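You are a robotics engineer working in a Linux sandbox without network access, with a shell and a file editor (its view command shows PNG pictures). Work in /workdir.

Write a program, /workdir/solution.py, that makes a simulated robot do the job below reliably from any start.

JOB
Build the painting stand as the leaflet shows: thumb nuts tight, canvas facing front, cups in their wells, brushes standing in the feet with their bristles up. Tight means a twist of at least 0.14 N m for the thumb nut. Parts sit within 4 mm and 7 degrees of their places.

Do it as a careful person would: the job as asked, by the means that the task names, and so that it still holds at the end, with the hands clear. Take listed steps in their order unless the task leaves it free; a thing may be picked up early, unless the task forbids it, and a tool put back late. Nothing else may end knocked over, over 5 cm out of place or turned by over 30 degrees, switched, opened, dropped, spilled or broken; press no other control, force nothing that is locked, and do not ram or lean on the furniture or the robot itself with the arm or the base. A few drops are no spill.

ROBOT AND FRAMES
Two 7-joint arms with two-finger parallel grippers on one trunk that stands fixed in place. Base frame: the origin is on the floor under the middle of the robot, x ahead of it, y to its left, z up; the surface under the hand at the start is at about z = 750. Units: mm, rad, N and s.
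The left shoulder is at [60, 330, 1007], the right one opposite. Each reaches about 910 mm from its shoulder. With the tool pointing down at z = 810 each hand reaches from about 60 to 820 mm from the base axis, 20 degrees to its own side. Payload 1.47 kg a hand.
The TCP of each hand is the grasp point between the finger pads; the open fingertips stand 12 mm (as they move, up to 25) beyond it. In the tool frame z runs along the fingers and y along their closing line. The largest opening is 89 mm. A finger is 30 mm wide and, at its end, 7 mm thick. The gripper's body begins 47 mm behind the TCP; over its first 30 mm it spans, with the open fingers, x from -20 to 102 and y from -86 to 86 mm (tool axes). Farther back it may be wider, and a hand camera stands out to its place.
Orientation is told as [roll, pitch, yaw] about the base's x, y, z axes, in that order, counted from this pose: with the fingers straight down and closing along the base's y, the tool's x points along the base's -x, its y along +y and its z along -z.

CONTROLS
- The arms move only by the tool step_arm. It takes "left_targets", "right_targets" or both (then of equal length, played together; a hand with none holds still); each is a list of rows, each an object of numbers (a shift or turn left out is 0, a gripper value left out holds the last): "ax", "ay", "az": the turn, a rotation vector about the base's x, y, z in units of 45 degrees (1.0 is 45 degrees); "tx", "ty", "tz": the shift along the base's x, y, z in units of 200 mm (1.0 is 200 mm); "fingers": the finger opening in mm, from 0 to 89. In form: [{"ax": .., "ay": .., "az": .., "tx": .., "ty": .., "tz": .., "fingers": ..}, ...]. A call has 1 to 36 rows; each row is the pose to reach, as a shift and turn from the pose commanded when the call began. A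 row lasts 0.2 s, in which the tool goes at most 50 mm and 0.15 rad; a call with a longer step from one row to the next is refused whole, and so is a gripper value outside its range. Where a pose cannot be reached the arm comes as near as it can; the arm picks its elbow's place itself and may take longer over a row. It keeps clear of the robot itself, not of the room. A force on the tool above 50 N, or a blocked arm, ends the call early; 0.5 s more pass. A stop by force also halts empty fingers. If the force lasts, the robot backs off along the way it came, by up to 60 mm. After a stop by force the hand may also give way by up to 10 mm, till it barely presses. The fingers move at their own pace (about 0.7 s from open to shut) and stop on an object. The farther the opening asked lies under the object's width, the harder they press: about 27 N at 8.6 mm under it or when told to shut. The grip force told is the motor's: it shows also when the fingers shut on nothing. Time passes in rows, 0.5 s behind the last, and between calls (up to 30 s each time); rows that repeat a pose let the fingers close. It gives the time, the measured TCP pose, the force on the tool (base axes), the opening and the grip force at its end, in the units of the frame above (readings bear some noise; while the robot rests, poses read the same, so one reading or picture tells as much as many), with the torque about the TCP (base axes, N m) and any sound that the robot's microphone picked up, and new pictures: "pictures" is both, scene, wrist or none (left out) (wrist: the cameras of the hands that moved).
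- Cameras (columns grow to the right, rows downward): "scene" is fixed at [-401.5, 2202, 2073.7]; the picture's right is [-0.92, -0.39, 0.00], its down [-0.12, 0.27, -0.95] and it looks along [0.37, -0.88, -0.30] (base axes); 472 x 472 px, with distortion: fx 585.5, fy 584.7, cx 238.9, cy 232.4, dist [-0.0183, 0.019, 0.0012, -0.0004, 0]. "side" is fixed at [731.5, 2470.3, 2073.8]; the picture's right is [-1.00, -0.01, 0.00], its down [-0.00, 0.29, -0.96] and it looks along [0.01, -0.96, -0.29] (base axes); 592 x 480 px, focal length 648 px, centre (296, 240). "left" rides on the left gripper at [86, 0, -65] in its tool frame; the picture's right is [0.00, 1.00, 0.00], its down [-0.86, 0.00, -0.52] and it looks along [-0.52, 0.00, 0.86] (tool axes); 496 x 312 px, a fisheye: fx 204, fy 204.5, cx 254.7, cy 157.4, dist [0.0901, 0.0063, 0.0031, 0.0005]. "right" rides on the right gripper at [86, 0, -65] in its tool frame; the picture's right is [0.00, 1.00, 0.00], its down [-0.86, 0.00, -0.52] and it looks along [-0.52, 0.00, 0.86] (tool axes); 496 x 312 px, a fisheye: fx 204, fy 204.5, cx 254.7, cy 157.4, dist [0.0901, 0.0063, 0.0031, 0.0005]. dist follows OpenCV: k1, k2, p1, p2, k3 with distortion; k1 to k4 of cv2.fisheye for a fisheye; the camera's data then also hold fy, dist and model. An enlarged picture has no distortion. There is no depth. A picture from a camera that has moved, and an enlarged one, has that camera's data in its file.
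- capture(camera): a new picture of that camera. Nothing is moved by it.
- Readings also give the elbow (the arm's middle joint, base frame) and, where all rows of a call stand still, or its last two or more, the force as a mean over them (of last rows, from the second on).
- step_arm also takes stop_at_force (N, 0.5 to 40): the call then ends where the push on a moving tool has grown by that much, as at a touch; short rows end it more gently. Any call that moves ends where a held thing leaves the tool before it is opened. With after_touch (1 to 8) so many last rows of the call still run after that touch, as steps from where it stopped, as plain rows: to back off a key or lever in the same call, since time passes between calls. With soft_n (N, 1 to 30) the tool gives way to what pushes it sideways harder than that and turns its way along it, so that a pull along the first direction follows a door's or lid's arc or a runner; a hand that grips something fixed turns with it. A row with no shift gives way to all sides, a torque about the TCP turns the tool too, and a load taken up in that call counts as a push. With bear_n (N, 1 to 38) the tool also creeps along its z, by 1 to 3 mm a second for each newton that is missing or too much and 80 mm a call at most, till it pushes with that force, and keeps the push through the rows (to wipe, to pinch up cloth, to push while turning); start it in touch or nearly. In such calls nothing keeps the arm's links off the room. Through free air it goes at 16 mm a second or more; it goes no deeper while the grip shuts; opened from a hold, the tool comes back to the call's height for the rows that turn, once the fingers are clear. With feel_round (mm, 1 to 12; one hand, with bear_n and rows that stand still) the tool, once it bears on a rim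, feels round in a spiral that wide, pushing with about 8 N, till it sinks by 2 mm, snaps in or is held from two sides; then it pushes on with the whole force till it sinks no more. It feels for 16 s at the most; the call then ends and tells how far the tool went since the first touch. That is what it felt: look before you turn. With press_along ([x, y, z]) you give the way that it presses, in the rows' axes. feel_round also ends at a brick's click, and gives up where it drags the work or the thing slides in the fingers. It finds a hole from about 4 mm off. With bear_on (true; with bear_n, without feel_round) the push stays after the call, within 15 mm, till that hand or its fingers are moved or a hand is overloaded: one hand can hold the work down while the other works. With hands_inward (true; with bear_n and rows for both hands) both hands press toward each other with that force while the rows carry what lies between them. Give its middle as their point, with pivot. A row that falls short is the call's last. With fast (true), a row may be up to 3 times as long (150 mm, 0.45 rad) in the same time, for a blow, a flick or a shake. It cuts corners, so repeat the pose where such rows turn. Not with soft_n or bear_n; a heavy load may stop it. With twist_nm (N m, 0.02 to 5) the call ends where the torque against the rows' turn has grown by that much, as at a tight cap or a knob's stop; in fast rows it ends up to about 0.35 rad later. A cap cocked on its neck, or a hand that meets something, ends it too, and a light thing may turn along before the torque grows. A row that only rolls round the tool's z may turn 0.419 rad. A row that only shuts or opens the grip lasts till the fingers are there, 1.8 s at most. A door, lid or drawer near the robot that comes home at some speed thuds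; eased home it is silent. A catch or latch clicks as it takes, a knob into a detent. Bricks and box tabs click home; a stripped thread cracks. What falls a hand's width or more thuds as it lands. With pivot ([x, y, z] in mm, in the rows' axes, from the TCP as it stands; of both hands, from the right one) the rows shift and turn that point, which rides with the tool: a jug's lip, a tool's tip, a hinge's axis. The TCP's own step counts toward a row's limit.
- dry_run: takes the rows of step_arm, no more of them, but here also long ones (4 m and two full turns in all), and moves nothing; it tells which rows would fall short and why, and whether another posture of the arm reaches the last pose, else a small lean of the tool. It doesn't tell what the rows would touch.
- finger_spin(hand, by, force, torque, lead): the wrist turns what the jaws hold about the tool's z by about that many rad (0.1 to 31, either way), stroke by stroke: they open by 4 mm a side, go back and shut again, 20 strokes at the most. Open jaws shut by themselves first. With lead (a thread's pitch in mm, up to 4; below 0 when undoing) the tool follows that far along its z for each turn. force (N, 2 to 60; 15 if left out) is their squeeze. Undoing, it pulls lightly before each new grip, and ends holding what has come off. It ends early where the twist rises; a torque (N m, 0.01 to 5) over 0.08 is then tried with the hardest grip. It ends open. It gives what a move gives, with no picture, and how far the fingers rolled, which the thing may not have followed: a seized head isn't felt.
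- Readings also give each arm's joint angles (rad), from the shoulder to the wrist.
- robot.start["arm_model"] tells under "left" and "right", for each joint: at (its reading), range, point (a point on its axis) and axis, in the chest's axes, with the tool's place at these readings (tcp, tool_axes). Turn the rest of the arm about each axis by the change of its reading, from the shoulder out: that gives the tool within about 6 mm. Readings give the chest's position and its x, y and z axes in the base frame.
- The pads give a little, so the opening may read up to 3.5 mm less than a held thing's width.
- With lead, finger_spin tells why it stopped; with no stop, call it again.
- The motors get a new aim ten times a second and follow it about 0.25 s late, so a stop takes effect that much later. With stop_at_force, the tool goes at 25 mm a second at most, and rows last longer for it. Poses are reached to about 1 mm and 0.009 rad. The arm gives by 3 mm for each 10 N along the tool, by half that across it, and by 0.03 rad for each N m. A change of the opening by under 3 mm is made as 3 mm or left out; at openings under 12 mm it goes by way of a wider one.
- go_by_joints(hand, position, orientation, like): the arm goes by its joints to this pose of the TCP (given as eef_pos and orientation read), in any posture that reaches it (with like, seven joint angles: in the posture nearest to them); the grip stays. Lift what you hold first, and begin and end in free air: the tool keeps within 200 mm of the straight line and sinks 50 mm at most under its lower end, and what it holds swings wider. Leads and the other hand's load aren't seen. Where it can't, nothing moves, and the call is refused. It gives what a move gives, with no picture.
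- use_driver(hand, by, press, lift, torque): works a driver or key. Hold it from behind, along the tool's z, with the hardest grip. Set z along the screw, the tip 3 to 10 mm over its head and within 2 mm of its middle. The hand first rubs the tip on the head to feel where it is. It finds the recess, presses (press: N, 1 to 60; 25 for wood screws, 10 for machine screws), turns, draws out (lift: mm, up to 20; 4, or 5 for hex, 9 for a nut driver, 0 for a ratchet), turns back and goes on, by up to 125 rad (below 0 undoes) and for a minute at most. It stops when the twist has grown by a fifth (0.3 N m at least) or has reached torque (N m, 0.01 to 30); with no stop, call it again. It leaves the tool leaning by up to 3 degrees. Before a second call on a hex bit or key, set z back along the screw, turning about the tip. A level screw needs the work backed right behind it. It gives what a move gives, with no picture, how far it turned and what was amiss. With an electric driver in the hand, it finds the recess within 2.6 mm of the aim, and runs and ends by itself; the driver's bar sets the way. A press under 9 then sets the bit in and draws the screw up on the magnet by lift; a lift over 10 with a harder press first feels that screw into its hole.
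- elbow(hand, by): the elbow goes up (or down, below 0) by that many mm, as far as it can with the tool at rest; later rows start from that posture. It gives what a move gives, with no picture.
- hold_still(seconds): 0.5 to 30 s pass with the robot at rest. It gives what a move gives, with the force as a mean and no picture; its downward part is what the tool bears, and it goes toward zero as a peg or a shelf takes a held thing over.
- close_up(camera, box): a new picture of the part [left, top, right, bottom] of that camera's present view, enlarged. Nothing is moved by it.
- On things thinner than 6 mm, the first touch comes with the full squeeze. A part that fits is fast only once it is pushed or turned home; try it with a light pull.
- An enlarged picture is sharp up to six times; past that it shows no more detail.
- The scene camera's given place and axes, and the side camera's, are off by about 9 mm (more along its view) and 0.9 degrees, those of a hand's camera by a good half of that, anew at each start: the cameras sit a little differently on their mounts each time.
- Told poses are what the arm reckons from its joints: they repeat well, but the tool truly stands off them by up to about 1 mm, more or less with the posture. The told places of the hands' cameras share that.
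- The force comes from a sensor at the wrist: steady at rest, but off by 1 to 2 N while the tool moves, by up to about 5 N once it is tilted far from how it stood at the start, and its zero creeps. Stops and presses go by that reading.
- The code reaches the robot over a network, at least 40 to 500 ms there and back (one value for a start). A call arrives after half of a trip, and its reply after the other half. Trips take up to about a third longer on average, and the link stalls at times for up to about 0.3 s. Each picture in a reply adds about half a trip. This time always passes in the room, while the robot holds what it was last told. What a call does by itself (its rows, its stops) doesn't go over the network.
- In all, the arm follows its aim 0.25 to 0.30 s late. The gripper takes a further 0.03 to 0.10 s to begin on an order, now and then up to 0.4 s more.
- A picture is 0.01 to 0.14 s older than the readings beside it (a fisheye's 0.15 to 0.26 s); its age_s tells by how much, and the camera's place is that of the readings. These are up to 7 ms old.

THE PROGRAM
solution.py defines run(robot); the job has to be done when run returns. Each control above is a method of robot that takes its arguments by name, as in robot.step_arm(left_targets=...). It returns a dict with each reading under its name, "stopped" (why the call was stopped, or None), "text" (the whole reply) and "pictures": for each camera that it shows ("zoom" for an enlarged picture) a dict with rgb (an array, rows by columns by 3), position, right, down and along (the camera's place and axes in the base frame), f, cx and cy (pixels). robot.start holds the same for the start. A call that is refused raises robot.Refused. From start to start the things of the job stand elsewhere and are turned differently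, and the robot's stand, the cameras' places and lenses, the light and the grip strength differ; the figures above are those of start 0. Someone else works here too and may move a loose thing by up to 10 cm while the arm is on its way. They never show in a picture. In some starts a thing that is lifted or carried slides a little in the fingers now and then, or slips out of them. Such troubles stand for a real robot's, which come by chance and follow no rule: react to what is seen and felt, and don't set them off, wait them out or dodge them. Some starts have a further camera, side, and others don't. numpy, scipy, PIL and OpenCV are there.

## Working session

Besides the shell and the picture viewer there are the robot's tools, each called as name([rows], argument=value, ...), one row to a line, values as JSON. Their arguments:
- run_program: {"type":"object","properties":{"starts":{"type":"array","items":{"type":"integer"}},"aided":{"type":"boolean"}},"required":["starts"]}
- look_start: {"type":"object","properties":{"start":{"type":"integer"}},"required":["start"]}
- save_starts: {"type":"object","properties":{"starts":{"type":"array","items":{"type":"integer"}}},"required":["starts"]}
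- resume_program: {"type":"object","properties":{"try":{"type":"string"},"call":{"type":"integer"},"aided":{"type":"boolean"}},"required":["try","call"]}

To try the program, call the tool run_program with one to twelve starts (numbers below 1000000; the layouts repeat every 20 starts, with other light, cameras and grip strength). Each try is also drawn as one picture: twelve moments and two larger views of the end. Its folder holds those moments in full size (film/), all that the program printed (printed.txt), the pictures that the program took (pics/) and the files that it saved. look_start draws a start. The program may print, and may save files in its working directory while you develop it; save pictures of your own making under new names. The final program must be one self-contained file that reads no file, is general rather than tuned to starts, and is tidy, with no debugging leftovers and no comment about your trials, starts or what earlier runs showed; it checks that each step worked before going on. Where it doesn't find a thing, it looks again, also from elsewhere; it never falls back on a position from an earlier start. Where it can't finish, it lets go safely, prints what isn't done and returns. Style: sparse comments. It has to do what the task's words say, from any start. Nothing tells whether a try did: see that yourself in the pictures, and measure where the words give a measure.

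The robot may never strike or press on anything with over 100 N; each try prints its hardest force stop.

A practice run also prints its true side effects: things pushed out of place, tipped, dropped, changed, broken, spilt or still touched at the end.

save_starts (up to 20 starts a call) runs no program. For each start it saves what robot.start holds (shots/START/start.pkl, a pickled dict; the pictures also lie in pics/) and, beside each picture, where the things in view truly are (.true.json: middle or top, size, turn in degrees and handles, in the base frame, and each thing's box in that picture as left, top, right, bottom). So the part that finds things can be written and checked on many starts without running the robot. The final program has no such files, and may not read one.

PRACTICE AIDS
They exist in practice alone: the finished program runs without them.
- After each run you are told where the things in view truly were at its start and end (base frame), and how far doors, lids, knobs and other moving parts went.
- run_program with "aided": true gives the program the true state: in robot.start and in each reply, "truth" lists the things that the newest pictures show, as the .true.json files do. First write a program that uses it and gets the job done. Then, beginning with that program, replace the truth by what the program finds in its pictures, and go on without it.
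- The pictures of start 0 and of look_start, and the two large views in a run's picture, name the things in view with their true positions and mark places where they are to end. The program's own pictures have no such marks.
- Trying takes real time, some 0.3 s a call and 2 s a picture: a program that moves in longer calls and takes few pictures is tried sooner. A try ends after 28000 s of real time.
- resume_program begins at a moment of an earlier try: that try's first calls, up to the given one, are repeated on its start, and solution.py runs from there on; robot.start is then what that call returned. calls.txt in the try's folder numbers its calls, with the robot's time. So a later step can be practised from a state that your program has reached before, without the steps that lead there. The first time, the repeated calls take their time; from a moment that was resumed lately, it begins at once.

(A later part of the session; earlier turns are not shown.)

```bash
cd /workdir && grep -v -e 'calibrate ' -e '] found ' runs/014_start3/log.txt | cut -c1-215 | sed -n '1,150p'
```

```text
[2 0s c3] beam [(118, [528.0, 65.0, 769.0], 'left'), (115, [518.0, 69.0, 760.0], 'right'), (51, [483.0, 343.0, 753.0], 'right')]
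[23 25s c4] calibrated left [ 5.18 -3.67  4.42  3.41 -2.34  3.43] [524.26  69.34 762.11] [-0.   -0.    1.03] 0.91 [-0.02  0.02]
[44 53s c5] calibrated right [-1.05  0.33 -4.67 -8.05 -1.53 11.56] [524.02  70.63 762.18] [ 0.   -0.    0.16] 0.90 [ 0. -0.]
[113 158s c92] ===== left foot
[118 188s c93] inspect foot [ 0.47 -1.38 -6.95 -0.01 -0.02 -7.78] 0.93 0.14 True
[122 194s c95] inspect foot [-0.   -2.93 -6.9   0.   -0.01 -7.85] 0.87 0.14 True
[122 194s c96] plan foot right cost 3.37 base 1.71 touch [-52.   0.   2.] w 18.00 pick z [ 0. -0. -1.] put z [ 0.  0. -1.] x [1. 0. 0.]
[122 194s c97] plan foot left cost 3.35 base 1.70 touch [52.  0.  2.] w 18.00 pick z [ 0.  0. -1.] put z [ 0.  0. -1.] x [1. 0. 0.]
[128 208s c97] take foot [-0.4   0.06  0.02  1.22  0.44 -1.01] 0.92
[131 212s c97] down None [-0.22 -0.42  0.39 -5.22 -0.44  2.87] [-0.5 -0.3  0.1]
[132 213s c97] gripped 18.00 [-0.3  0.3 -0.1] [-0.03 -0.04 -0.01]
[133 215s c97] lifted None 18.00 [-0.4  0.2 -0.8] [ 0.   -0.06 -0.01]
[138 219s c97] measure foot [ 0.3 -1.   0.6 -0.4 -1.7  7.8] 0.79 beam [ 1.  -1.3  0.1  0.   0.   0.7] 0.91 
[142 226s c97] watched True [525.3  47.9 868.9] [-0.    0.69 -0.72]
[148 226s c98] measure foot [ 0.3  0.1 -0.3  0.9  1.4 -0.7] 0.75 beam [ 0.8 -0.1  0.1  0.  -0.   1.8] 0.77 [ 1.2 -1.5 -0.3  0.5 -1.4  2.3]
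[148 226s c98] off [ 0.37 -0.39  0.24  0.37 -0.2   0.4 ] [-2.92 -3.44  4.01]
[155 228s c98] measure foot [-0.6 -0.   0.2  0.8  1.1 -1.2] 0.75 beam [-0.1 -0.   0.4  0.  -0.   1. ] 0.78 [ 1.3 -1.7  0.2  0.6 -1.5  3. ]
[155 228s c98] off [ 0.3  -0.26 -0.26  0.3  -0.01 -0.33] [4.26 1.43 5.18]
[157 231s c98] descent True left 19.10 [-0.5  0.4  0.2] [-0.05 -0.06  0.  ]
[158 235s c98] wiggled 11.30 [-1.9  0.2  3.6]
[160 238s c98] descent True left -0.30 [-0.5 -0.2  0.2] [-0.03 -0.12  0.02]
[167 241s c98] after left foot [-0.34  0.42 -0.04  5.07  0.65 -4.24] 0.88 [0.76] [ -0.34 100.42  12.96]
[167 241s c98] ===== right foot
[167 241s c99] plan foot right cost 3.34 base 1.71 touch [-52.   0.   2.] w 18.00 pick z [ 0. -0. -1.] put z [ 0.  0. -1.] x [1. 0. 0.]
[172 250s c99] take foot [-0.08 -0.18  0.54 -0.44 -0.    1.23] 0.98
[175 254s c99] down None [ 0.25  0.76 -0.09 -2.56 -1.99 -2.04] [0.3 0.2 0.1]
[176 255s c99] gripped 18.00 [-0.6 -0.3  0.7] [-0.11 -0.02  0.  ]
[177 257s c99] lifted None 18.00 [-0.1  0.1 -0.5] [-0.05 -0.01  0.  ]
[182 260s c99] measure foot [-0.7  0.3  0.  -0.4 -0.5 -2.1] 0.83 beam [-0.9  1.9  0.2  0.  -0.  -0.3] 0.94 
[186 267s c100] watched True [524.7  93.  869.2] [-0.   -0.7  -0.72]
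[192 267s c100] measure foot [-0.1  0.  -0.2  1.8 -0.3  0.1] 0.92 beam [ 0.1 -0.   0.   0.  -0.  -1.1] 0.96 [-0.5  1.3  0.2 -0.6 -4.   1.3]
[192 267s c100] off [-0.63  0.19  0.25 -0.63  0.11  0.24] [ 1.58  0.29 -1.75]
[199 269s c100] measure foot [ 0.1 -0.   0.1  1.1 -0.5  0.3] 0.93 beam [ 0.  -0.1 -0.   0.  -0.  -0.1] 0.95 [-0.4  1.2  0.3 -0.5 -4.8  1. ]
[199 269s c100] off [-0.62  0.14  0.25 -0.62  0.04  0.21] [ 0.47  0.82 -2.14]
[206 271s c100] measure foot [-0.1 -0.1 -0.3 -1.7  0.4 -0. ] 0.92 beam [-0.1  0.1 -0.1  0.  -0.   0.4] 0.95 [-0.5  1.5  0.3 -0.4 -4.3  1.6]
[206 271s c100] off [-0.09 -0.75  0.43 -0.09 -0.84  0.41] [ 2.12  0.41 -1.7 ]
[209 276s c100] descent True left -0.42 [-0.3 -0.3  0.6] [0.01 0.05 0.01]
[216 280s c100] after right foot [  0.36  -0.5   -0.12 -27.82   0.18   1.12] 0.91 [0.94] [   0.36 -100.5    12.88]
[216 280s c100] ===== left post
[216 280s c102] plan post left cost 3.08 base 1.60 touch [ -0.  -1. -44.] w 12.00 pick z [-0.    0.5  -0.87] put z [-0.    0.87 -0.5 ] x [-0.    0.5   0.87]
[216 280s c103] plan post left cost 3.09 base 1.60 touch [  0.  -1. -44.] w 12.00 pick z [-0.    0.5  -0.87] put z [-0.    0.87 -0.5 ] x [-0.    0.5   0.87]
[222 290s c103] take post [ 0.84 -2.12  0.06  0.04 -0.01  0.68] 0.91
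[225 294s c103] down None [ 0.02 -0.    0.12  0.36  0.01  3.36] [ 0.1 -0.1  0.6]
[226 296s c103] gripped 12.10 [0.  0.  0.4] [-0.02 -0.01 -0.01]
[227 297s c103] lifted None 12.10 [-0.1  0.  -0.2] [ 0.   -0.02 -0.02]
[231 302s c103] measure post [ 0.3 -0.5 -1.1 -4.2 -6.9 -0.5] 0.90 beam [ 1.1 -1.8  0.5  0.   0.  -0.8] 0.79 
[233 304s c107] watched False [ 300.4 -399.6 1091.7] [ 0.  0. -1.]
[235 304s c108] measure post [-0.3  0.5 -0.2  1.4 -0.4 -0.5] 0.92 beam [-0.2  0.1 -0.4  0.  -0.   0.6] 0.90 
[235 304s c108] off [ 0.15 -0.26  0.26] [-2.39 -2.    2.01]
[237 312s c108] descent True left 24.04 [ 1.  -0.5  0.7] [-0.15  0.01  0.06]
[238 315s c108] wiggled 14.42 [ 0.7 -0.9  0.8]
[240 318s c108] descent True left -0.06 [ 0.9 -0.2  1.7] [-0.13  0.03  0.08]
[245 322s c108] after left post [-0.21  0.84 -0.83 18.29 -0.44 -0.8 ] 0.48 [0.79] [ -0.21  66.84 116.17]
[245 322s c108] ===== right post
[245 322s c109] plan post left cost 3.21 base 1.60 touch [ -1.   0. -44.] w 12.00 pick z [-0.    0.5  -0.87] put z [ 0.87  0.   -0.5 ] x [0.5  0.   0.87]
[250 330s c109] take post [ 1.41 -1.53 -0.08 -0.09 -0.08 -0.79] 0.95
[253 335s c109] down None [-0.18  0.16 -0.12 -1.51  0.08 -0.54] [ 0.1 -0.2  0.3]
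[254 336s c109] gripped 12.10 [ 0.2 -0.1  0.3] [0.   0.02 0.03]
[255 337s c109] lifted None 12.10 [ 0.1  0.  -0.3] [0.   0.02 0.  ]
[259 343s c109] measure post [-0.3 -0.8 -1.4 -2.6  2.9  0.4] 0.82 beam [-0.7  0.2 -1.  -0.   0.   1.1] 0.95 
[263 349s c110] watched True [ 524.5 -112.4  866.9] [-0.    0.69 -0.72]
[267 349s c110] measure post [-0.  -0.  -1.5  1.  -1.  -2.3] 0.71 beam [-0.   0.1  0.3 -0.   0.  -1. ] 0.78 [-0.2 -0.5 -0.8  1.   2.1  0.8]
[267 349s c110] off [-0.42  0.09  1.23] [-2.27  2.41  1.39]
[272 351s c110] measure post [-0.   0.2 -0.7  0.8 -0.3 -2.9] 0.71 beam [-0.1  0.1  0.1 -0.   0.   0.1] 0.78 [-0.2 -0.4 -0.7  1.1  2.1  1.2]
[272 351s c110] off [-0.49 -0.04  1.26] [-3.08  2.73  4.29]
[277 353s c110] measure post [ 0.  -0.1 -1.  -1.  -1.1 -3.4] 0.72 beam [ 0.1 -0.1 -0.  -0.   0.   0.1] 0.84 [-0.  -0.5 -0.8  1.1  2.5  1.3]
[277 353s c110] off [-0.58  0.01  1.25] [-2.1   3.88  7.81]
[280 358s c110] descent True left -4.10 [0.1 0.3 1.7] [ 0.    0.1  -0.02]
[287 362s c110] after right post [ 0.07  0.01 -0.02 -1.78  1.33 -6.5 ] 0.68 [0.81] [  0.07 -65.99 116.98]
[287 362s c110] ===== left block
[287 362s c112] plan block right cost 2.09 base 1.04 touch [-6.  0.  7.] w 32.00 pick z [-0.57  0.22 -0.79] put z [ 0.61  0.   -0.79] x [-0.79 -0.   -0.61]
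[292 370s c112] take block [-8.38  4.57  0.15  0.03  0.09 -6.27] 0.17
[292 370s c112] TROUBLE left block the block is not where it was
[292 370s c112] search block [ 416.5  -349.05  762.18]
[307 377s c115] plan block right cost 1.91 base 0.90 touch [-5.  0.  6.] w 32.00 pick z [-0.5   0.35 -0.79] put z [ 0.61  0.   -0.79] x [-0.79 -0.   -0.61]
[311 386s c115] take block [-0.47 -0.13  0.38 -0.21 -1.34 -0.48] 0.63
[314 390s c115] down None [-0.52 -0.28  0.49 -3.24  1.97  1.52] [ 0.   0.  -0.1]
[315 391s c115] gripped 31.90 [0.  0.1 0. ] [0.02 0.01 0.04]
[316 392s c115] lifted None 31.90 [ 0.   0.3 -0.3] [0.   0.03 0.04]
[317 392s c115] REFUSED go_by_joints it found no way there; nothing moved
[317 392s c115] TROUBLE left block go_by_joints was refused: it found no way there; nothing moved
[322 397s c116] slid? 0.62 0.96
[322 397s c116] measure block [  -2.9    2.    -3.2 -113.6 -155.6   -0. ] 0.96 
[329 404s c116] set down [ 0.16 -0.31  0.1  -0.   -0.01  7.74] 0.58
[335 412s c116] inspect block [-0.72  0.02 -0.09  0.    0.   -1.1 ] 0.97 0.44 True
[335 412s c118] plan block right cost 1.95 base 0.90 touch [-5.  0.  6.] w 32.00 pick z [ 0.5  -0.35 -0.79] put z [ 0.61  0.   -0.79] x [-0.79 -0.   -0.61]
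[338 416s c118] take block [ 0.28 -0.34 -0.01  0.14  0.62 -4.16] 0.71
[341 420s c118] down None [-0.48 -0.57  0.13 -2.95 -0.46  3.39] [-0.2 -0.1  0.3]
[342 421s c118] gripped 31.90 [-0.1 -0.5  0.3] [0.02 0.01 0.03]
[343 422s c118] lifted None 31.90 [-0.2 -0.2  0.1] [-0.01  0.    0.03]
[347 427s c118] measure block [ 0.6 -0.6 -0.1 -0.   5.4  1.2] 0.84 post [ 0.6  2.3 -0.  -2.   0.   1.8] 0.70 
[350 432s c118] watched True [ 525.   251.9 1062.8] [-0.   -0.69 -0.72]
[354 432s c119] measure block [ 2.1  0.  -0.7 -0.5  6.8  0.7] 0.84 post [ 1.9 -0.2 -0.3 -1.8  0.8  3.8] 0.79 [ 2.1  1.5 -0.2  0.7  1.6 -0.2]
[354 432s c119] off [-0.32  0.16 -0.11] [-2.41 -3.75 -0.66]
[356 443s c119] descent True left 0.21 [-0.4 -0.6  0.2] [-0.02 -0.03  0.04]
[363 447s c119] after left block [-0.3   2.58  0.63  2.98  8.78  0.68] 0.88 [0.49] [-0.62 67.44 46.78]
[363 447s c119] ===== right block
[399 479s c122] plan block right cost 1.83 base 0.80 touch [-0. -4.  5.] w 32.00 pick z [-0.59  0.15 -0.79] put z [ 0.    0.61 -0.79] x [-0.   -0.79 -0.61]
[402 487s c123] take block [-0.74  1.45  0.04 -0.08 -1.69  1.96] 0.83
[405 492s c123] down None [ 0.04  0.34 -0.32 -1.09  3.53  0.82] [ 0.2 -0.1  0. ]
[406 493s c123] gripped 31.90 [ 0.2 -0.1  0.2] [0.05 0.02 0.02]
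[407 495s c123] lifted None 31.90 [ 0.2 -0.3 -0.4] [0.07 0.07 0.  ]
[411 499s c123] measure block [-0.2 -1.3 -0.1 -0.2  0.5 -1. ] 0.81 post [-1.   1.1 -0.2 -0.1 -0.2  0.3] 0.73 
[415 509s c123] watched True [ 418.1   48.8 1063.1] [ 0.64 -0.26 -0.72]
[419 509s c123] measure block [  0.1   1.4  -0.3 -18.4  -0.6   6.8] 0.86 post [ 0.   0.5  0.3 -0.4 -0.9 -0.7] 0.80 [-0.9  2.4  0.7 -1.6  1.4  1. ]
[419 509s c123] off [-0.31 -0.14  0.27] [21.32  2.08 -8.63]
[424 510s c123] measure block [ 0.  -0.2  0.1  0.9 -0.9  2.7] 0.85 post [-0.2 -0.1  0.  -0.4 -0.4 -1.8] 0.72 [-1.2  2.2  0.8 -2.4  2.4  2.2]
[424 510s c123] off [-0.29  0.43 -0.03] [ 1.42  2.32 -4.76]
[429 512s c124] measure block [-0.2  0.5 -0.   1.8  1.1 -0.9] 0.86 post [ 0.2  0.4  0.1 -0.2 -0.4 -1.6] 0.73 [-1.2  2.6  0.8 -1.5  1.8  2.8]
[429 512s c124] off [ 0.12  0.15 -0.03] [-0.42  1.24 -5.43]
[431 523s c124] descent True left -0.27 [-0.5 -0.4  0. ] [ 0.02 -0.08 -0.02]
[438 526s c124] after right block [ -0.    -0.28   0.36   2.44   4.02 -12.8 ] 0.73 [0.85] [  0.22 -66.07  47.35]
[438 526s c124] ===== ledge
[438 526s c125] plan ledge left cost 3.31 base 2.19 touch [-24. -10.   3.] w 7.50 pick z [-0. -0. -1.] put z [ 0.  0. -1.] x [ 0.01 -1.   -0.  ]
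[444 536s c125] take ledge [-0.25 -1.21 -2.51  2.74  0.43  4.17] 0.60
[444 536s c125] TROUBLE ledge the ledge lies askew
[448 542s c126] inspect ledge [ 1.28 -1.84 -6.65  0.01  0.    1.94] 0.93 0.19 True
[448 542s c127] plan ledge left cost 3.44 base 2.39 touch [-24. -10.   3.] w 7.50 pick z [-0.  0. -1.] put z [ 0.  0. -1.] x [ 0.01 -1.   -0.  ]
[451 548s c127] take ledge [-1.02  0.02  0.08 -0.45  0.2   0.66] 0.96
[454 552s c127] down None [ 0.96  0.34  1.57 -1.55 -3.2  -2.01] [-1.   0.1  4. ]
[455 553s c127] gripped 7.10 [ 0.3 -0.5  2.5] [ 0.06 -0.11  0.08]
[456 554s c127] lifted None 7.10 [-0.5  0.8 -1.5] [-0.14 -0.04 -0.01]
[461 558s c127] measure ledge [-0.3  0.1 -0.3  0.5  2.8  2.7] 0.96 post [0. 0. 0. 0. 0. 0.] 0.00 post [0. 0. 0. 0. 0. 0.] 0.00 
[465 566s c128] watched True [ 604.1  -41.1 1060.6] [-0.29  0.72 -0.63]
[471 566s c129] measure ledge [ 0.1  0.   0.2  1.9 -0.9 -1.1] 0.80 post [-0.4  0.5  0.4 -1.3  1.8 -1.9] 0.73 post [-1.5 -0.1 -0.9  1.1 -0.8 -1.4] 0.78 [ 0.9 -0.3 -0.3  0.2  0.2  2.4]
[471 566s c129] off [-0.58 -0.45 -0.8  -2.22 -0.45 -0.81] [  0.06   4.85 -12.43]
[478 568s c129] measure ledge [-0.2  0.5 -0.4 -1.5  0.8  2.2] 0.79 post [-0.7 -0.  -0.3 -0.9  1.2 -1.8] 0.74 post [-0.7 -0.1 -0.5  0.7 -0.5 -1.3] 0.81 [ 0.4 -0.8 -0.9  0.9  1.3  1.7]
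[478 568s c129] off [ 0.09 -0.03  0.3  -0.57 -0.03 -0.31] [ 4.54 -4.95 -4.97]
[485 570s c129] measure ledge [ 0.1 -0.4  0.5  1.7  0.7  0.2] 0.76 post [-0.4  0.4  0.3 -0.6  0.8 -1.6] 0.73 post [-0.2  0.1  0.3  0.4 -0.3 -1.2] 0.81 [ 0.2 -0.8 -0.6  1.3  1.8  1.4]
[485 570s c129] off [-0.98  0.45 -0.07 -0.35  0.45 -0.05] [-0.12  1.32  4.82]
[488 575s c129] descent True left 143.13 [-0.2  0.5 -1.1] [-0.09  0.   -0.02]
[489 579s c129] wiggled 113.52 [-0.3  0.2 -1.3]
[491 586s c129] descent True left 0.82 [ 0.1 -0.3  0.2] [-0.02 -0.05  0.  ]
[498 590s c129] after ledge [ 0.99 -0.21 -0.    2.05 -0.44  4.29] 0.90 [0.61, 0.6] [-4.53 -0.5  68.45]
[498 590s c129] ===== canvas
[498 590s c131] plan canvas right cost 2.40 base 1.35 touch [ 0. 16. 29.] w 16.00 pick z [ 0.  0. -1.] put z [ 0.  0. -1.] x [0. 1. 0.]
[503 598s c131] take canvas [-0.07 -2.56  2.69  1.15 -0.28 -0.97] 0.54
[503 598s c131] TROUBLE canvas the canvas lies askew
[508 604s c132] inspect canvas [  -0.6     0.97    2.63   -1.37   -2.   3141.49] 0.54 0.00 True
[508 604s c132] search canvas [ 637.9  -178.95  762.18]
[523 614s c134] plan canvas right cost 2.40 base 1.35 touch [ 0. 16. 29.] w 16.00 pick z [ 0.  0. -1.] put z [ 0.  0. -1.] x [0. 1. 0.]
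[526 619s c134] take canvas [ 0.92 -1.01 -0.02  0.31 -0.32  1.68] 0.54
[526 619s c134] TROUBLE canvas the canvas lies askew
[531 626s c135] inspect canvas [ 0.01 -0.69  0.05 -0.    0.01  3.25] 0.93 0.60 True
[531 626s c135] plan canvas right cost 2.40 base 1.35 touch [ 0. 16. 29.] w 16.00 pick z [ 0.  0. -1.] put z [ 0.  0. -1.] x [0. 1. 0.]
[534 631s c135] take canvas [ 0.98 -0.39 -0.03  0.3  -0.24 -4.18] 0.55
[537 636s c136] down None [0.33 0.58 0.15 1.7  0.24 2.67] [ 0.1 -0.4  0.1]
[538 638s c136] gripped 12.40 [ 0.1 -0.5 -0.1] [ 0.08 -0.01  0.  ]
[539 639s c136] lifted None 12.40 [ 0.4 -0.5 -0.9] [0.07 0.08 0.01]
[545 644s c136] measure canvas [ -0.2  -9.1 -16.1   5.4  -4.1   1.6] 0.85 ledge [-0.3  1.4  0.  -0.1  0.1 -1.9] 0.77 
```

```bash
cd /workdir && grep -v -e 'calibrate ' -e '] found ' runs/014_start3/log.txt | cut -c1-200 | sed -n '151,175p'; ls runs/014_start3/*.jpg | tr '\n' ' ' | sed 's#runs/014_start3/##g'
```

```text
[549 652s c137] watched True [440.2  71.9 898.5] [ 0.69  0.   -0.72]
[555 652s c138] slid? 0.59 0.59
[555 652s c138] measure canvas [-0.1  0.1 -0.8  1.6  2.  -0.2] 0.59 ledge [-0.1  0.4  0.  -0.3  0.4  0. ] 0.88 [-0.2  1.9 -0.1  3.5 -3.9 -1.4]
[555 652s c138] off [-0.47  0.55  0.36  0.16  0.55  0.39] [-0.22 -1.63  4.81]
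[562 655s c140] slid? 0.60 0.60
[562 655s c140] measure canvas [-0.2 -0.1 -0.1  2.3  0.2  0.9] 0.60 ledge [-0.4  0.3  0.6 -0.5  0.1 -1.3] 0.89 [-0.9  1.7  0.4  3.6 -3.  -1.5]
[562 655s c140] off [-0.12  0.45  0.29 -0.97  0.45  0.62] [-2.47 -1.83 -6.44]
[569 658s c141] slid? 0.59 0.59
[569 658s c141] measure canvas [ 0.4  0.  -0.1 -2.3  0.5 -2.1] 0.59 ledge [ 0.4 -0.1  0.3 -0.5  0.3  0.5] 0.89 [-0.5  1.5  0.8  3.5 -3.  -0.9]
[569 658s c141] off [ 0.23 -0.37  0.19  0.78 -0.37  0.2 ] [-0.13 -2.29  4.19]
[572 664s c141] descent True left -9.65 [ 0.2 -0.4  0.2] [0.09 0.01 0.  ]
[579 668s c141] after canvas [ 0.12  7.54  2.92 54.57 -1.66 -3.04] 0.86 [0.84] [-15.92   7.08 120.37]
[587 681s c142] after canvas [-0.01  8.73  3.63 58.26 -0.12 -4.63] 0.95 [0.84] [-16.05   8.27 121.08]
[587 681s c142] TROUBLE canvas the canvas does not sit in its place
[592 688s c143] inspect canvas [0.8  0.42 0.1  3.08 0.98 1.9 ] 0.57 0.00 False
[592 688s c143] plan canvas left cost 2.34 base 1.35 touch [  0. -16.  29.] w 16.00 pick z [-0.    0.06 -1.  ] put z [ 0.  0. -1.] x [-0.01 -1.   -0.  ]
[595 690s c143] take canvas [-0.5   0.64 -0.38 -3.63 -2.99 -0.27] 0.56
[598 694s c143] down None [ 0.54 -0.09  0.04 -3.71  1.71  2.6 ] [-0.4  0.5 -0.1]
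[599 696s c143] gripped 12.40 [-0.2  0.4 -0.4] [-0.08 -0.05 -0.01]
[600 697s c143] lifted None 12.40 [-0.3  0.4 -0.9] [-0.06 -0.03 -0.02]
[604 698s c144] slid? 0.67 0.84
[604 698s c144] measure canvas [  0.9   7.6 -14.9   2.7  -0.6   7.2] 0.84 ledge [ 0.5  0.1 -0.2  0.3 -0.2 -2. ] 0.87 
[608 705s c145] watched True [440.6  71.5 898.9] [ 0.69 -0.   -0.72]
[614 705s c146] slid? 0.61 0.61
[614 705s c146] measure canvas [ 0.   0.3 -0.2  0.7  0.1 -2.3] 0.61 ledge [-0.3  0.2 -0.  -0.3  0.4  4.2] 0.90 [ 0.2 -1.2 -0.3 -1.  -2.9  1.1]
d0023_calibrate.jpg d0044_calibrate.jpg d0118_inspect.jpg d0122_inspect.jpg d0128_take.jpg d0138_measure.jpg d0148_measure.jpg d0155_measure.jpg d0167_after.jpg d0172_take.jpg d0182_measure.jpg d0192_measure.jpg d0199_measure.jpg d0206_measure.jpg d0216_after.jpg d0222_take.jpg d0231_measure.jpg d0235_measure.jpg d0245_after.jpg d0250_take.jpg d0259_measure.jpg d0267_measure.jpg d0272_measure.jpg d0277_measure.jpg d0287_after.jpg d0292_take.jpg d0311_take.jpg d0322_measure.jpg d0329_set_down.jpg d0335_inspect.jpg d0338_take.jpg d0347_measure.jpg d0354_measure.jpg d0363_after.jpg d0402_take.jpg d0411_measure.jpg d0419_measure.jpg d0424_measure.jpg d0429_measure.jpg d0438_after.jpg d0444_take.jpg d0448_inspect.jpg d0451_take.jpg d0461_measure.jpg d0471_measure.jpg d0478_measure.jpg d0485_measure.jpg d0498_after.jpg d0503_take.jpg d0508_inspect.jpg d0526_take.jpg d0531_inspect.jpg d0534_take.jpg d0545_measure.jpg d0555_measure.jpg d0562_measure.jpg d0569_measure.jpg d0579_after.jpg d0587_after.jpg d0592_inspect.jpg d0595_take.jpg d0604_measure.jpg d0614_measure.jpg d0621_measure.jpg d0628_measure.jpg d0638_after.jpg d0646_after.jpg d0651_inspect.jpg d0655_take.jpg d0664_measure.jpg d0674_measure.jpg d0681_measure.jpg d0688_measure.jpg d0698_after.jpg d0706_after.jpg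 d0711_inspect.jpg d0715_take.jpg d0725_measure.jpg d0735_measure.jpg d0742_measure.jpg d0751_after.jpg d0758_after.jpg d0763_inspect.jpg d0768_take.jpg 
```

```bash
cd /workdir && grep -v -e 'calibrate ' -e '] found ' runs/014_start7/log.txt | cut -c1-180 | sed -n '1,140p'
```

```text
[2 0s c3] beam [(137, [468.0, -31.0, 772.0], 'left'), (105, [471.0, -39.0, 757.0], 'right')]
[20 21s c4] calibrated left [-2.18 -0.29 12.25 -2.84  6.2   4.21] [473.88 -30.75 761.6 ] [ 0.  -0.   3.3] 0.89 [-0.02  0.03]
[38 42s c5] calibrated right [  2.14   4.15 -10.15  -7.67   4.38   1.82] [474.5  -28.89 761.78] [ 0.   -0.    1.99] 0.94 [-0.03  0.01]
[117 179s c110] ===== left foot
[121 216s c112] inspect foot [    0.07    -0.32   -10.43 -3141.59    -5.89    -0.01] 0.89 0.14 True
[126 224s c113] inspect foot [   4.78   -1.3    -0.9  -159.07 -498.98  -20.03] 0.42 0.05 False
[126 224s c113] search foot [364.5  196.27 761.78]
[145 247s c122] inspect foot [   -0.51     0.39    -3.14 -2837.27   893.3    834.58] 0.60 0.04 False
[145 247s c123] plan foot right cost 3.41 base 1.70 touch [52.  0.  2.] w 18.00 pick z [ 0.  0. -1.] put z [ 0.  0. -1.] x [1. 0. 0.]
[149 255s c123] take foot [ 0.69  0.35  0.37  1.39 -0.46  0.31] 0.97
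[152 259s c123] down None [ 0.06 -0.05 -0.14 -3.38 -2.54 -0.57] [-0.3  0.2 -0.6]
[153 260s c123] gripped 18.00 [ 0.  -0.2 -0.3] [ 0.06 -0.03  0.  ]
[154 261s c123] lifted None 18.00 [-0.2 -0.6 -1. ] [ 0.1  -0.04  0.  ]
[159 265s c123] measure foot [ -0.6   0.4  -0.9  -0.2 -14.6  -0.8] 0.91 beam [ 0.2  0.  -0.1  0.  -0.   0.2] 0.85 
[162 272s c124] watched True [474.9 169.4 898. ] [-0.   -0.48 -0.88]
[168 272s c124] measure foot [-0.4 -0.5  0.2 -3.6 14.4 -1.2] 0.83 beam [-0.1 -0.3  0.2  0.  -0.  -0.9] 0.99 [ 0.1  1.6  0.2 -0.5 -5.5 -2.6]
[168 272s c124] off [ 0.14  0.35 -0.21  0.14  0.11  0.38] [  5.24 -12.38  -4.96]
[175 274s c124] measure foot [-0.1  0.1 -0.2 -4.5 -1.6  1. ] 0.82 beam [ 0.   0.2  0.1  0.  -0.  -0.9] 0.97 [ 0.2  1.8  0.3 -0.3 -6.2 -3.3]
[175 274s c124] off [ 0.03 -0.35 -0.33  0.03 -0.24 -0.25] [ 1.67 -1.79  2.37]
[177 278s c124] descent True left -0.21 [ 0.3 -0.2 -0.6] [0.03 0.   0.  ]
[184 282s c124] after left foot [  0.35   0.15   0.07 -14.73  -1.46  -2.53] 0.96 [0.88] [  0.35 100.15  13.07]
[184 282s c124] ===== right foot
[184 282s c125] plan foot right cost 5.07 base 1.85 touch [48.  0.  6.] w 18.00 pick z [ 0.   -0.87 -0.5 ] put z [-0.5  -0.   -0.87] x [-0.87 -0.    0.5 ]
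[184 282s c126] plan foot right cost 4.96 base 1.75 touch [46.  0.  5.] w 18.00 pick z [-0.    0.97 -0.26] put z [-0.26 -0.   -0.97] x [ 0.97  0.   -0.26]
[184 282s c126] plan foot right cost 5.09 base 1.85 touch [48.  0.  6.] w 18.00 pick z [ 0.87  0.   -0.5 ] put z [-0.5  -0.   -0.87] x [-0.87 -0.    0.5 ]
[184 282s c127] plan foot left cost 5.13 base 1.75 touch [46.  0.  5.] w 18.00 pick z [-0.68 -0.68 -0.26] put z [-0.26 -0.   -0.97] x [ 0.97  0.   -0.26]
[184 282s c127] plan foot right cost 4.87 base 1.85 touch [48.  0.  6.] w 18.00 pick z [ 0.61 -0.61 -0.5 ] put z [-0.5  -0.   -0.87] x [-0.87 -0.    0.5 ]
[184 282s c128] plan foot right cost 4.94 base 1.85 touch [48.  0.  6.] w 18.00 pick z [ 0.   -0.87 -0.5 ] put z [-0.5  -0.   -0.87] x [-0.87 -0.    0.5 ]
[184 282s c128] plan foot right cost 5.07 base 1.85 touch [48.  0.  6.] w 18.00 pick z [-0.87 -0.   -0.5 ] put z [-0.5  -0.   -0.87] x [-0.87 -0.    0.5 ]
[184 282s c128] plan foot right cost 4.99 base 1.75 touch [46.  0.  5.] w 18.00 pick z [-0.    0.97 -0.26] put z [-0.26 -0.   -0.97] x [ 0.97  0.   -0.26]
[184 282s c129] plan foot left cost 5.25 base 2.16 touch [-48.   0.   7.] w 18.00 pick z [ 0.87  0.   -0.5 ] put z [-0.5  -0.   -0.87] x [ 0.87  0.   -0.5 ]
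[184 282s c129] plan foot right cost 4.89 base 1.85 touch [48.  0.  6.] w 18.00 pick z [-0.61 -0.61 -0.5 ] put z [-0.5  -0.   -0.87] x [-0.87 -0.    0.5 ]
[184 282s c130] plan foot right cost 4.90 base 1.75 touch [46.  0.  5.] w 18.00 pick z [ 0.68 -0.68 -0.26] put z [-0.26 -0.   -0.97] x [ 0.97  0.   -0.26]
[184 282s c130] plan foot left cost 4.52 base 1.88 touch [-48.   0.   6.] w 18.00 pick z [-0.   -0.87 -0.5 ] put z [ 0.5   0.   -0.87] x [0.87 0.   0.5 ]
[184 282s c131] plan foot left cost 4.75 base 2.00 touch [-56.   0.   6.] w 18.00 pick z [-0.71  0.   -0.71] put z [ 0.71  0.   -0.71] x [0.71 0.   0.71]
[184 282s c131] plan foot left cost 4.73 base 2.00 touch [-56.   0.   6.] w 18.00 pick z [ 0.    0.71 -0.71] put z [ 0.71  0.   -0.71] x [0.71 0.   0.71]
[184 282s c132] plan foot left cost 4.55 base 1.88 touch [-48.   0.   6.] w 18.00 pick z [ 0.87 -0.   -0.5 ] put z [ 0.5   0.   -0.87] x [0.87 0.   0.5 ]
[184 282s c132] plan foot left cost 4.37 base 1.88 touch [-48.   0.   6.] w 18.00 pick z [-0.61 -0.61 -0.5 ] put z [ 0.5   0.   -0.87] x [0.87 0.   0.5 ]
[184 282s c133] plan foot left cost 5.02 base 1.88 touch [-48.   0.   6.] w 18.00 pick z [ 0.61 -0.61 -0.5 ] put z [ 0.5   0.   -0.87] x [-0.87 -0.   -0.5 ]
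[184 282s c133] plan foot left cost 4.48 base 1.88 touch [-48.   0.   6.] w 18.00 pick z [-0.   -0.87 -0.5 ] put z [ 0.5   0.   -0.87] x [0.87 0.   0.5 ]
[184 282s c134] plan foot left cost 5.00 base 2.04 touch [-50.   0.   6.] w 18.00 pick z [-0.5   0.   -0.87] put z [ 0.87  0.   -0.5 ] x [0.5  0.   0.87]
[184 282s c134] plan foot left cost 5.01 base 2.04 touch [-50.   0.   6.] w 18.00 pick z [ 0.    0.5  -0.87] put z [ 0.87  0.   -0.5 ] x [0.5  0.   0.87]
[184 282s c135] plan foot left cost 4.46 base 1.88 touch [-48.   0.   6.] w 18.00 pick z [ 0.87 -0.   -0.5 ] put z [ 0.5   0.   -0.87] x [0.87 0.   0.5 ]
[184 282s c135] plan foot left cost 4.38 base 1.88 touch [-48.   0.   6.] w 18.00 pick z [-0.61 -0.61 -0.5 ] put z [ 0.5   0.   -0.87] x [0.87 0.   0.5 ]
[184 282s c136] plan foot right cost 5.03 base 1.73 touch [-46.   0.   5.] w 18.00 pick z [ 0.68 -0.68 -0.26] put z [ 0.26  0.   -0.97] x [0.97 0.   0.26]
[184 282s c136] TROUBLE right foot the foot can not be gripped where it lies
[191 305s c138] inspect foot [  -3.67    2.87   -7.37 -408.92  -72.21 3110.44] 0.61 0.05 False
[191 305s c139] plan foot left cost 3.40 base 1.71 touch [-52.   0.   2.] w 18.00 pick z [-0.  0. -1.] put z [ 0.  0. -1.] x [-1. -0. -0.]
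[191 305s c139] plan foot left cost 3.41 base 1.70 touch [52.  0.  2.] w 18.00 pick z [ 0. -0. -1.] put z [ 0.  0. -1.] x [1. 0. 0.]
[191 305s c140] plan foot right cost 3.39 base 1.74 touch [-47.   0.   5.] w 18.00 pick z [-0.   -0.26 -0.97] put z [-0.26 -0.   -0.97] x [ 0.97  0.   -0.26]
[191 305s c141] plan foot right cost 3.37 base 1.70 touch [52.  0.  2.] w 18.00 pick z [ 0. -0. -1.] put z [ 0.  0. -1.] x [1. 0. 0.]
[191 305s c141] plan foot left cost 3.41 base 1.71 touch [-52.   0.   2.] w 18.00 pick z [-0.  0. -1.] put z [ 0.  0. -1.] x [-1. -0. -0.]
[191 305s c142] plan foot left cost 3.42 base 1.70 touch [52.  0.  2.] w 18.00 pick z [ 0. -0. -1.] put z [ 0.  0. -1.] x [1. 0. 0.]
[191 305s c143] plan foot left cost 3.48 base 1.70 touch [52.  0.  2.] w 18.00 pick z [-0.  0. -1.] put z [ 0.  0. -1.] x [-1. -0. -0.]
[191 305s c144] plan foot left cost 3.42 base 1.71 touch [-52.   0.   2.] w 18.00 pick z [ 0. -0. -1.] put z [ 0.  0. -1.] x [1. 0. 0.]
[191 305s c145] plan foot left cost 3.38 base 1.71 touch [-52.   0.   2.] w 18.00 pick z [-0.  0. -1.] put z [ 0.  0. -1.] x [-1. -0. -0.]
[191 305s c145] plan foot left cost 3.38 base 1.71 touch [-52.   0.   2.] w 18.00 pick z [ 0. -0. -1.] put z [ 0.  0. -1.] x [1. 0. 0.]
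[191 305s c146] plan foot right cost 3.35 base 1.70 touch [52.  0.  2.] w 18.00 pick z [-0.  0. -1.] put z [ 0.  0. -1.] x [1. 0. 0.]
[191 305s c147] plan foot right cost 3.49 base 1.75 touch [46.  0.  5.] w 18.00 pick z [ 0.    0.26 -0.97] put z [-0.26 -0.   -0.97] x [ 0.97  0.   -0.26]
[191 305s c147] plan foot right cost 5.07 base 1.85 touch [48.  0.  6.] w 18.00 pick z [ 0.   -0.87 -0.5 ] put z [-0.5  -0.   -0.87] x [-0.87 -0.    0.5 ]
[191 305s c148] plan foot right cost 4.96 base 1.75 touch [46.  0.  5.] w 18.00 pick z [-0.    0.97 -0.26] put z [-0.26 -0.   -0.97] x [ 0.97  0.   -0.26]
[191 305s c148] plan foot right cost 5.09 base 1.85 touch [48.  0.  6.] w 18.00 pick z [ 0.87  0.   -0.5 ] put z [-0.5  -0.   -0.87] x [-0.87 -0.    0.5 ]
[191 305s c149] plan foot left cost 5.13 base 1.75 touch [46.  0.  5.] w 18.00 pick z [-0.68 -0.68 -0.26] put z [-0.26 -0.   -0.97] x [ 0.97  0.   -0.26]
[191 305s c149] plan foot right cost 4.87 base 1.85 touch [48.  0.  6.] w 18.00 pick z [ 0.61 -0.61 -0.5 ] put z [-0.5  -0.   -0.87] x [-0.87 -0.    0.5 ]
[191 305s c149] plan foot right cost 4.94 base 1.85 touch [48.  0.  6.] w 18.00 pick z [ 0.   -0.87 -0.5 ] put z [-0.5  -0.   -0.87] x [-0.87 -0.    0.5 ]
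[191 305s c149] plan foot right cost 5.07 base 1.85 touch [48.  0.  6.] w 18.00 pick z [-0.87 -0.   -0.5 ] put z [-0.5  -0.   -0.87] x [-0.87 -0.    0.5 ]
[191 305s c150] plan foot right cost 4.99 base 1.75 touch [46.  0.  5.] w 18.00 pick z [-0.    0.97 -0.26] put z [-0.26 -0.   -0.97] x [ 0.97  0.   -0.26]
[191 305s c150] plan foot left cost 5.25 base 2.16 touch [-48.   0.   7.] w 18.00 pick z [ 0.87  0.   -0.5 ] put z [-0.5  -0.   -0.87] x [ 0.87  0.   -0.5 ]
[191 305s c150] plan foot right cost 4.89 base 1.85 touch [48.  0.  6.] w 18.00 pick z [-0.61 -0.61 -0.5 ] put z [-0.5  -0.   -0.87] x [-0.87 -0.    0.5 ]
[191 305s c151] plan foot right cost 4.90 base 1.75 touch [46.  0.  5.] w 18.00 pick z [ 0.68 -0.68 -0.26] put z [-0.26 -0.   -0.97] x [ 0.97  0.   -0.26]
[191 305s c151] plan foot left cost 4.52 base 1.88 touch [-48.   0.   6.] w 18.00 pick z [-0.   -0.87 -0.5 ] put z [ 0.5   0.   -0.87] x [0.87 0.   0.5 ]
[191 305s c152] plan foot left cost 4.75 base 2.00 touch [-56.   0.   6.] w 18.00 pick z [-0.71  0.   -0.71] put z [ 0.71  0.   -0.71] x [0.71 0.   0.71]
[191 305s c152] plan foot left cost 4.73 base 2.00 touch [-56.   0.   6.] w 18.00 pick z [ 0.    0.71 -0.71] put z [ 0.71  0.   -0.71] x [0.71 0.   0.71]
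[191 305s c153] plan foot left cost 4.55 base 1.88 touch [-48.   0.   6.] w 18.00 pick z [ 0.87 -0.   -0.5 ] put z [ 0.5   0.   -0.87] x [0.87 0.   0.5 ]
[191 305s c153] plan foot left cost 4.37 base 1.88 touch [-48.   0.   6.] w 18.00 pick z [-0.61 -0.61 -0.5 ] put z [ 0.5   0.   -0.87] x [0.87 0.   0.5 ]
[191 305s c153] plan foot left cost 5.02 base 1.88 touch [-48.   0.   6.] w 18.00 pick z [ 0.61 -0.61 -0.5 ] put z [ 0.5   0.   -0.87] x [-0.87 -0.   -0.5 ]
[191 305s c154] plan foot left cost 4.48 base 1.88 touch [-48.   0.   6.] w 18.00 pick z [-0.   -0.87 -0.5 ] put z [ 0.5   0.   -0.87] x [0.87 0.   0.5 ]
[191 305s c154] plan foot left cost 5.00 base 2.04 touch [-50.   0.   6.] w 18.00 pick z [-0.5   0.   -0.87] put z [ 0.87  0.   -0.5 ] x [0.5  0.   0.87]
[191 305s c155] plan foot left cost 5.01 base 2.04 touch [-50.   0.   6.] w 18.00 pick z [ 0.    0.5  -0.87] put z [ 0.87  0.   -0.5 ] x [0.5  0.   0.87]
[191 305s c155] plan foot left cost 4.46 base 1.88 touch [-48.   0.   6.] w 18.00 pick z [ 0.87 -0.   -0.5 ] put z [ 0.5   0.   -0.87] x [0.87 0.   0.5 ]
[191 305s c156] plan foot left cost 4.38 base 1.88 touch [-48.   0.   6.] w 18.00 pick z [-0.61 -0.61 -0.5 ] put z [ 0.5   0.   -0.87] x [0.87 0.   0.5 ]
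[191 305s c156] plan foot right cost 5.03 base 1.73 touch [-46.   0.   5.] w 18.00 pick z [ 0.68 -0.68 -0.26] put z [ 0.26  0.   -0.97] x [0.97 0.   0.26]
[191 305s c157] TROUBLE right foot the foot can not be gripped where it lies
[195 329s c158] inspect foot [  -13.48    24.04   -11.28 -2124.63   638.26  1945.08] 0.55 0.01 False
[195 329s c158] search foot [364.5  201.73 761.78]
[214 354s c167] inspect foot [   4.72   -0.59   -7.29  904.03 2737.5   132.49] 0.76 0.00 False
[214 354s c168] plan foot left cost 3.40 base 1.71 touch [-52.   0.   2.] w 18.00 pick z [-0.  0. -1.] put z [ 0.  0. -1.] x [-1. -0. -0.]
[214 354s c168] plan foot left cost 3.41 base 1.70 touch [52.  0.  2.] w 18.00 pick z [ 0. -0. -1.] put z [ 0.  0. -1.] x [1. 0. 0.]
[214 354s c169] plan foot right cost 3.39 base 1.74 touch [-47.   0.   5.] w 18.00 pick z [-0.   -0.26 -0.97] put z [-0.26 -0.   -0.97] x [ 0.97  0.   -0.26]
[214 354s c169] plan foot right cost 3.37 base 1.70 touch [52.  0.  2.] w 18.00 pick z [ 0. -0. -1.] put z [ 0.  0. -1.] x [1. 0. 0.]
[214 354s c170] plan foot left cost 3.41 base 1.71 touch [-52.   0.   2.] w 18.00 pick z [-0.  0. -1.] put z [ 0.  0. -1.] x [-1. -0. -0.]
[214 354s c171] plan foot left cost 3.42 base 1.70 touch [52.  0.  2.] w 18.00 pick z [ 0. -0. -1.] put z [ 0.  0. -1.] x [1. 0. 0.]
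[214 354s c171] plan foot left cost 3.48 base 1.70 touch [52.  0.  2.] w 18.00 pick z [-0.  0. -1.] put z [ 0.  0. -1.] x [-1. -0. -0.]
[214 354s c172] plan foot left cost 3.42 base 1.71 touch [-52.   0.   2.] w 18.00 pick z [ 0. -0. -1.] put z [ 0.  0. -1.] x [1. 0. 0.]
[214 354s c173] plan foot left cost 3.38 base 1.71 touch [-52.   0.   2.] w 18.00 pick z [-0.  0. -1.] put z [ 0.  0. -1.] x [-1. -0. -0.]
[214 354s c174] plan foot left cost 3.38 base 1.71 touch [-52.   0.   2.] w 18.00 pick z [ 0. -0. -1.] put z [ 0.  0. -1.] x [1. 0. 0.]
[214 354s c175] plan foot right cost 3.35 base 1.70 touch [52.  0.  2.] w 18.00 pick z [-0.  0. -1.] put z [ 0.  0. -1.] x [1. 0. 0.]
[214 354s c175] plan foot right cost 3.49 base 1.75 touch [46.  0.  5.] w 18.00 pick z [ 0.    0.26 -0.97] put z [-0.26 -0.   -0.97] x [ 0.97  0.   -0.26]
[214 354s c176] plan foot right cost 5.07 base 1.85 touch [48.  0.  6.] w 18.00 pick z [ 0.   -0.87 -0.5 ] put z [-0.5  -0.   -0.87] x [-0.87 -0.    0.5 ]
[214 354s c177] plan foot right cost 4.96 base 1.75 touch [46.  0.  5.] w 18.00 pick z [-0.    0.97 -0.26] put z [-0.26 -0.   -0.97] x [ 0.97  0.   -0.26]
[214 354s c177] plan foot right cost 5.09 base 1.85 touch [48.  0.  6.] w 18.00 pick z [ 0.87  0.   -0.5 ] put z [-0.5  -0.   -0.87] x [-0.87 -0.    0.5 ]
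[214 354s c178] plan foot left cost 5.13 base 1.75 touch [46.  0.  5.] w 18.00 pick z [-0.68 -0.68 -0.26] put z [-0.26 -0.   -0.97] x [ 0.97  0.   -0.26]
[214 354s c178] plan foot right cost 4.87 base 1.85 touch [48.  0.  6.] w 18.00 pick z [ 0.61 -0.61 -0.5 ] put z [-0.5  -0.   -0.87] x [-0.87 -0.    0.5 ]
[214 354s c178] plan foot right cost 4.94 base 1.85 touch [48.  0.  6.] w 18.00 pick z [ 0.   -0.87 -0.5 ] put z [-0.5  -0.   -0.87] x [-0.87 -0.    0.5 ]
[214 354s c179] plan foot right cost 5.07 base 1.85 touch [48.  0.  6.] w 18.00 pick z [-0.87 -0.   -0.5 ] put z [-0.5  -0.   -0.87] x [-0.87 -0.    0.5 ]
[214 354s c179] plan foot right cost 4.99 base 1.75 touch [46.  0.  5.] w 18.00 pick z [-0.    0.97 -0.26] put z [-0.26 -0.   -0.97] x [ 0.97  0.   -0.26]
[214 354s c179] plan foot left cost 5.25 base 2.16 touch [-48.   0.   7.] w 18.00 pick z [ 0.87  0.   -0.5 ] put z [-0.5  -0.   -0.87] x [ 0.87  0.   -0.5 ]
[214 354s c180] plan foot right cost 4.89 base 1.85 touch [48.  0.  6.] w 18.00 pick z [-0.61 -0.61 -0.5 ] put z [-0.5  -0.   -0.87] x [-0.87 -0.    0.5 ]
[214 354s c180] plan foot right cost 4.90 base 1.75 touch [46.  0.  5.] w 18.00 pick z [ 0.68 -0.68 -0.26] put z [-0.26 -0.   -0.97] x [ 0.97  0.   -0.26]
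[214 354s c181] plan foot left cost 4.52 base 1.88 touch [-48.   0.   6.] w 18.00 pick z [-0.   -0.87 -0.5 ] put z [ 0.5   0.   -0.87] x [0.87 0.   0.5 ]
[214 354s c181] plan foot left cost 4.75 base 2.00 touch [-56.   0.   6.] w 18.00 pick z [-0.71  0.   -0.71] put z [ 0.71  0.   -0.71] x [0.71 0.   0.71]
[214 354s c181] plan foot left cost 4.73 base 2.00 touch [-56.   0.   6.] w 18.00 pick z [ 0.    0.71 -0.71] put z [ 0.71  0.   -0.71] x [0.71 0.   0.71]
[214 354s c182] plan foot left cost 4.55 base 1.88 touch [-48.   0.   6.] w 18.00 pick z [ 0.87 -0.   -0.5 ] put z [ 0.5   0.   -0.87] x [0.87 0.   0.5 ]
[214 354s c182] plan foot left cost 4.37 base 1.88 touch [-48.   0.   6.] w 18.00 pick z [-0.61 -0.61 -0.5 ] put z [ 0.5   0.   -0.87] x [0.87 0.   0.5 ]
[214 354s c183] plan foot left cost 5.02 base 1.88 touch [-48.   0.   6.] w 18.00 pick z [ 0.61 -0.61 -0.5 ] put z [ 0.5   0.   -0.87] x [-0.87 -0.   -0.5 ]
[214 354s c183] plan foot left cost 4.48 base 1.88 touch [-48.   0.   6.] w 18.00 pick z [-0.   -0.87 -0.5 ] put z [ 0.5   0.   -0.87] x [0.87 0.   0.5 ]
[214 354s c184] plan foot left cost 5.00 base 2.04 touch [-50.   0.   6.] w 18.00 pick z [-0.5   0.   -0.87] put z [ 0.87  0.   -0.5 ] x [0.5  0.   0.87]
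[214 354s c184] plan foot left cost 5.01 base 2.04 touch [-50.   0.   6.] w 18.00 pick z [ 0.    0.5  -0.87] put z [ 0.87  0.   -0.5 ] x [0.5  0.   0.87]
[214 354s c185] plan foot left cost 4.46 base 1.88 touch [-48.   0.   6.] w 18.00 pick z [ 0.87 -0.   -0.5 ] put z [ 0.5   0.   -0.87] x [0.87 0.   0.5 ]
[214 354s c185] plan foot left cost 4.38 base 1.88 touch [-48.   0.   6.] w 18.00 pick z [-0.61 -0.61 -0.5 ] put z [ 0.5   0.   -0.87] x [0.87 0.   0.5 ]
[214 354s c186] plan foot right cost 5.03 base 1.73 touch [-46.   0.   5.] w 18.00 pick z [ 0.68 -0.68 -0.26] put z [ 0.26  0.   -0.97] x [0.97 0.   0.26]
[214 354s c186] TROUBLE right foot the foot can not be gripped where it lies
[219 384s c188] inspect foot [   2.19   -3.36    1.07 -164.18 -506.05  -28.12] 0.50 0.02 False
[219 384s c188] search foot [364.5  193.89 761.78]
[266 426s c201] plan foot left cost 3.34 base 1.71 touch [-52.   0.   2.] w 18.00 pick z [-0. -0. -1.] put z [ 0.  0. -1.] x [1. 0. 0.]
[272 439s c201] take foot [-0.98 -1.54 -0.59 -0.54 -0.1   4.21] 0.98
[275 444s c201] down None [-0.02 -0.14 -0.02  2.82 -1.58 -1.59] [0.5 0.4 0.6]
[276 445s c201] gripped 18.00 [0.5 0.2 0.5] [-0.05  0.03  0.  ]
[277 446s c201] lifted None 18.00 [ 0.5  0.1 -0.4] [ 0.02  0.06 -0.01]
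[282 449s c201] measure foot [-0.9 -0.  -2.1  0.7 38.5  8.8] 0.80 beam [-0.9 -1.5 -0.7  0.   0.   0.9] 0.86 
[285 454s c202] watched True [ 473.8 -252.1  868. ] [-0.    0.69 -0.72]
[291 454s c202] measure foot [ 0.1 -0.2 -0.1  5.  -4.3 -1.5] 0.74 beam [ 0.1  0.   0.2 -0.  -0.   1.5] 0.66 [-0.1 -2.5 -0.8  1.2  3.1  3.5]
[291 454s c202] off [ 0.2  -0.37  0.09  0.2  -0.24 -0.22] [-6.5   6.34  2.67]
[298 456s c202] measure foot [ 0.2 -0.2  0.  -2.  -0.9  0.1] 0.80 beam [ 0.2 -0.3  0.1  0.  -0.  -0.2] 0.70 [-0.2 -2.7 -0.8  1.3  1.5  3. ]
[298 456s c202] off [ 0.52 -0.2   0.59  0.52 -0.07  0.73] [ 3.4  -2.77  2.7 ]
[305 457s c203] measure foot [-0.2  0.5 -0.1  2.9  0.7  0.1] 0.79 beam [-0.   0.3 -0.2 -0.  -0.   0.3] 0.70 [-0.1 -2.5 -0.9  1.5  2.2  3.2]
[305 457s c203] off [-0.45 -0.16 -0.32 -0.45 -0.02 -0.15] [ 0.47 -3.51  2.9 ]
[308 462s c203] descent True left 0.20 [0.4 0.  0.6] [ 0.01  0.03 -0.01]
[315 466s c203] after right foot [ 0.29 -0.19 -0.04  7.46 -0.25  3.92] 0.86 [0.82] [   0.28 -100.2    12.96]
[315 466s c203] ===== left post
```

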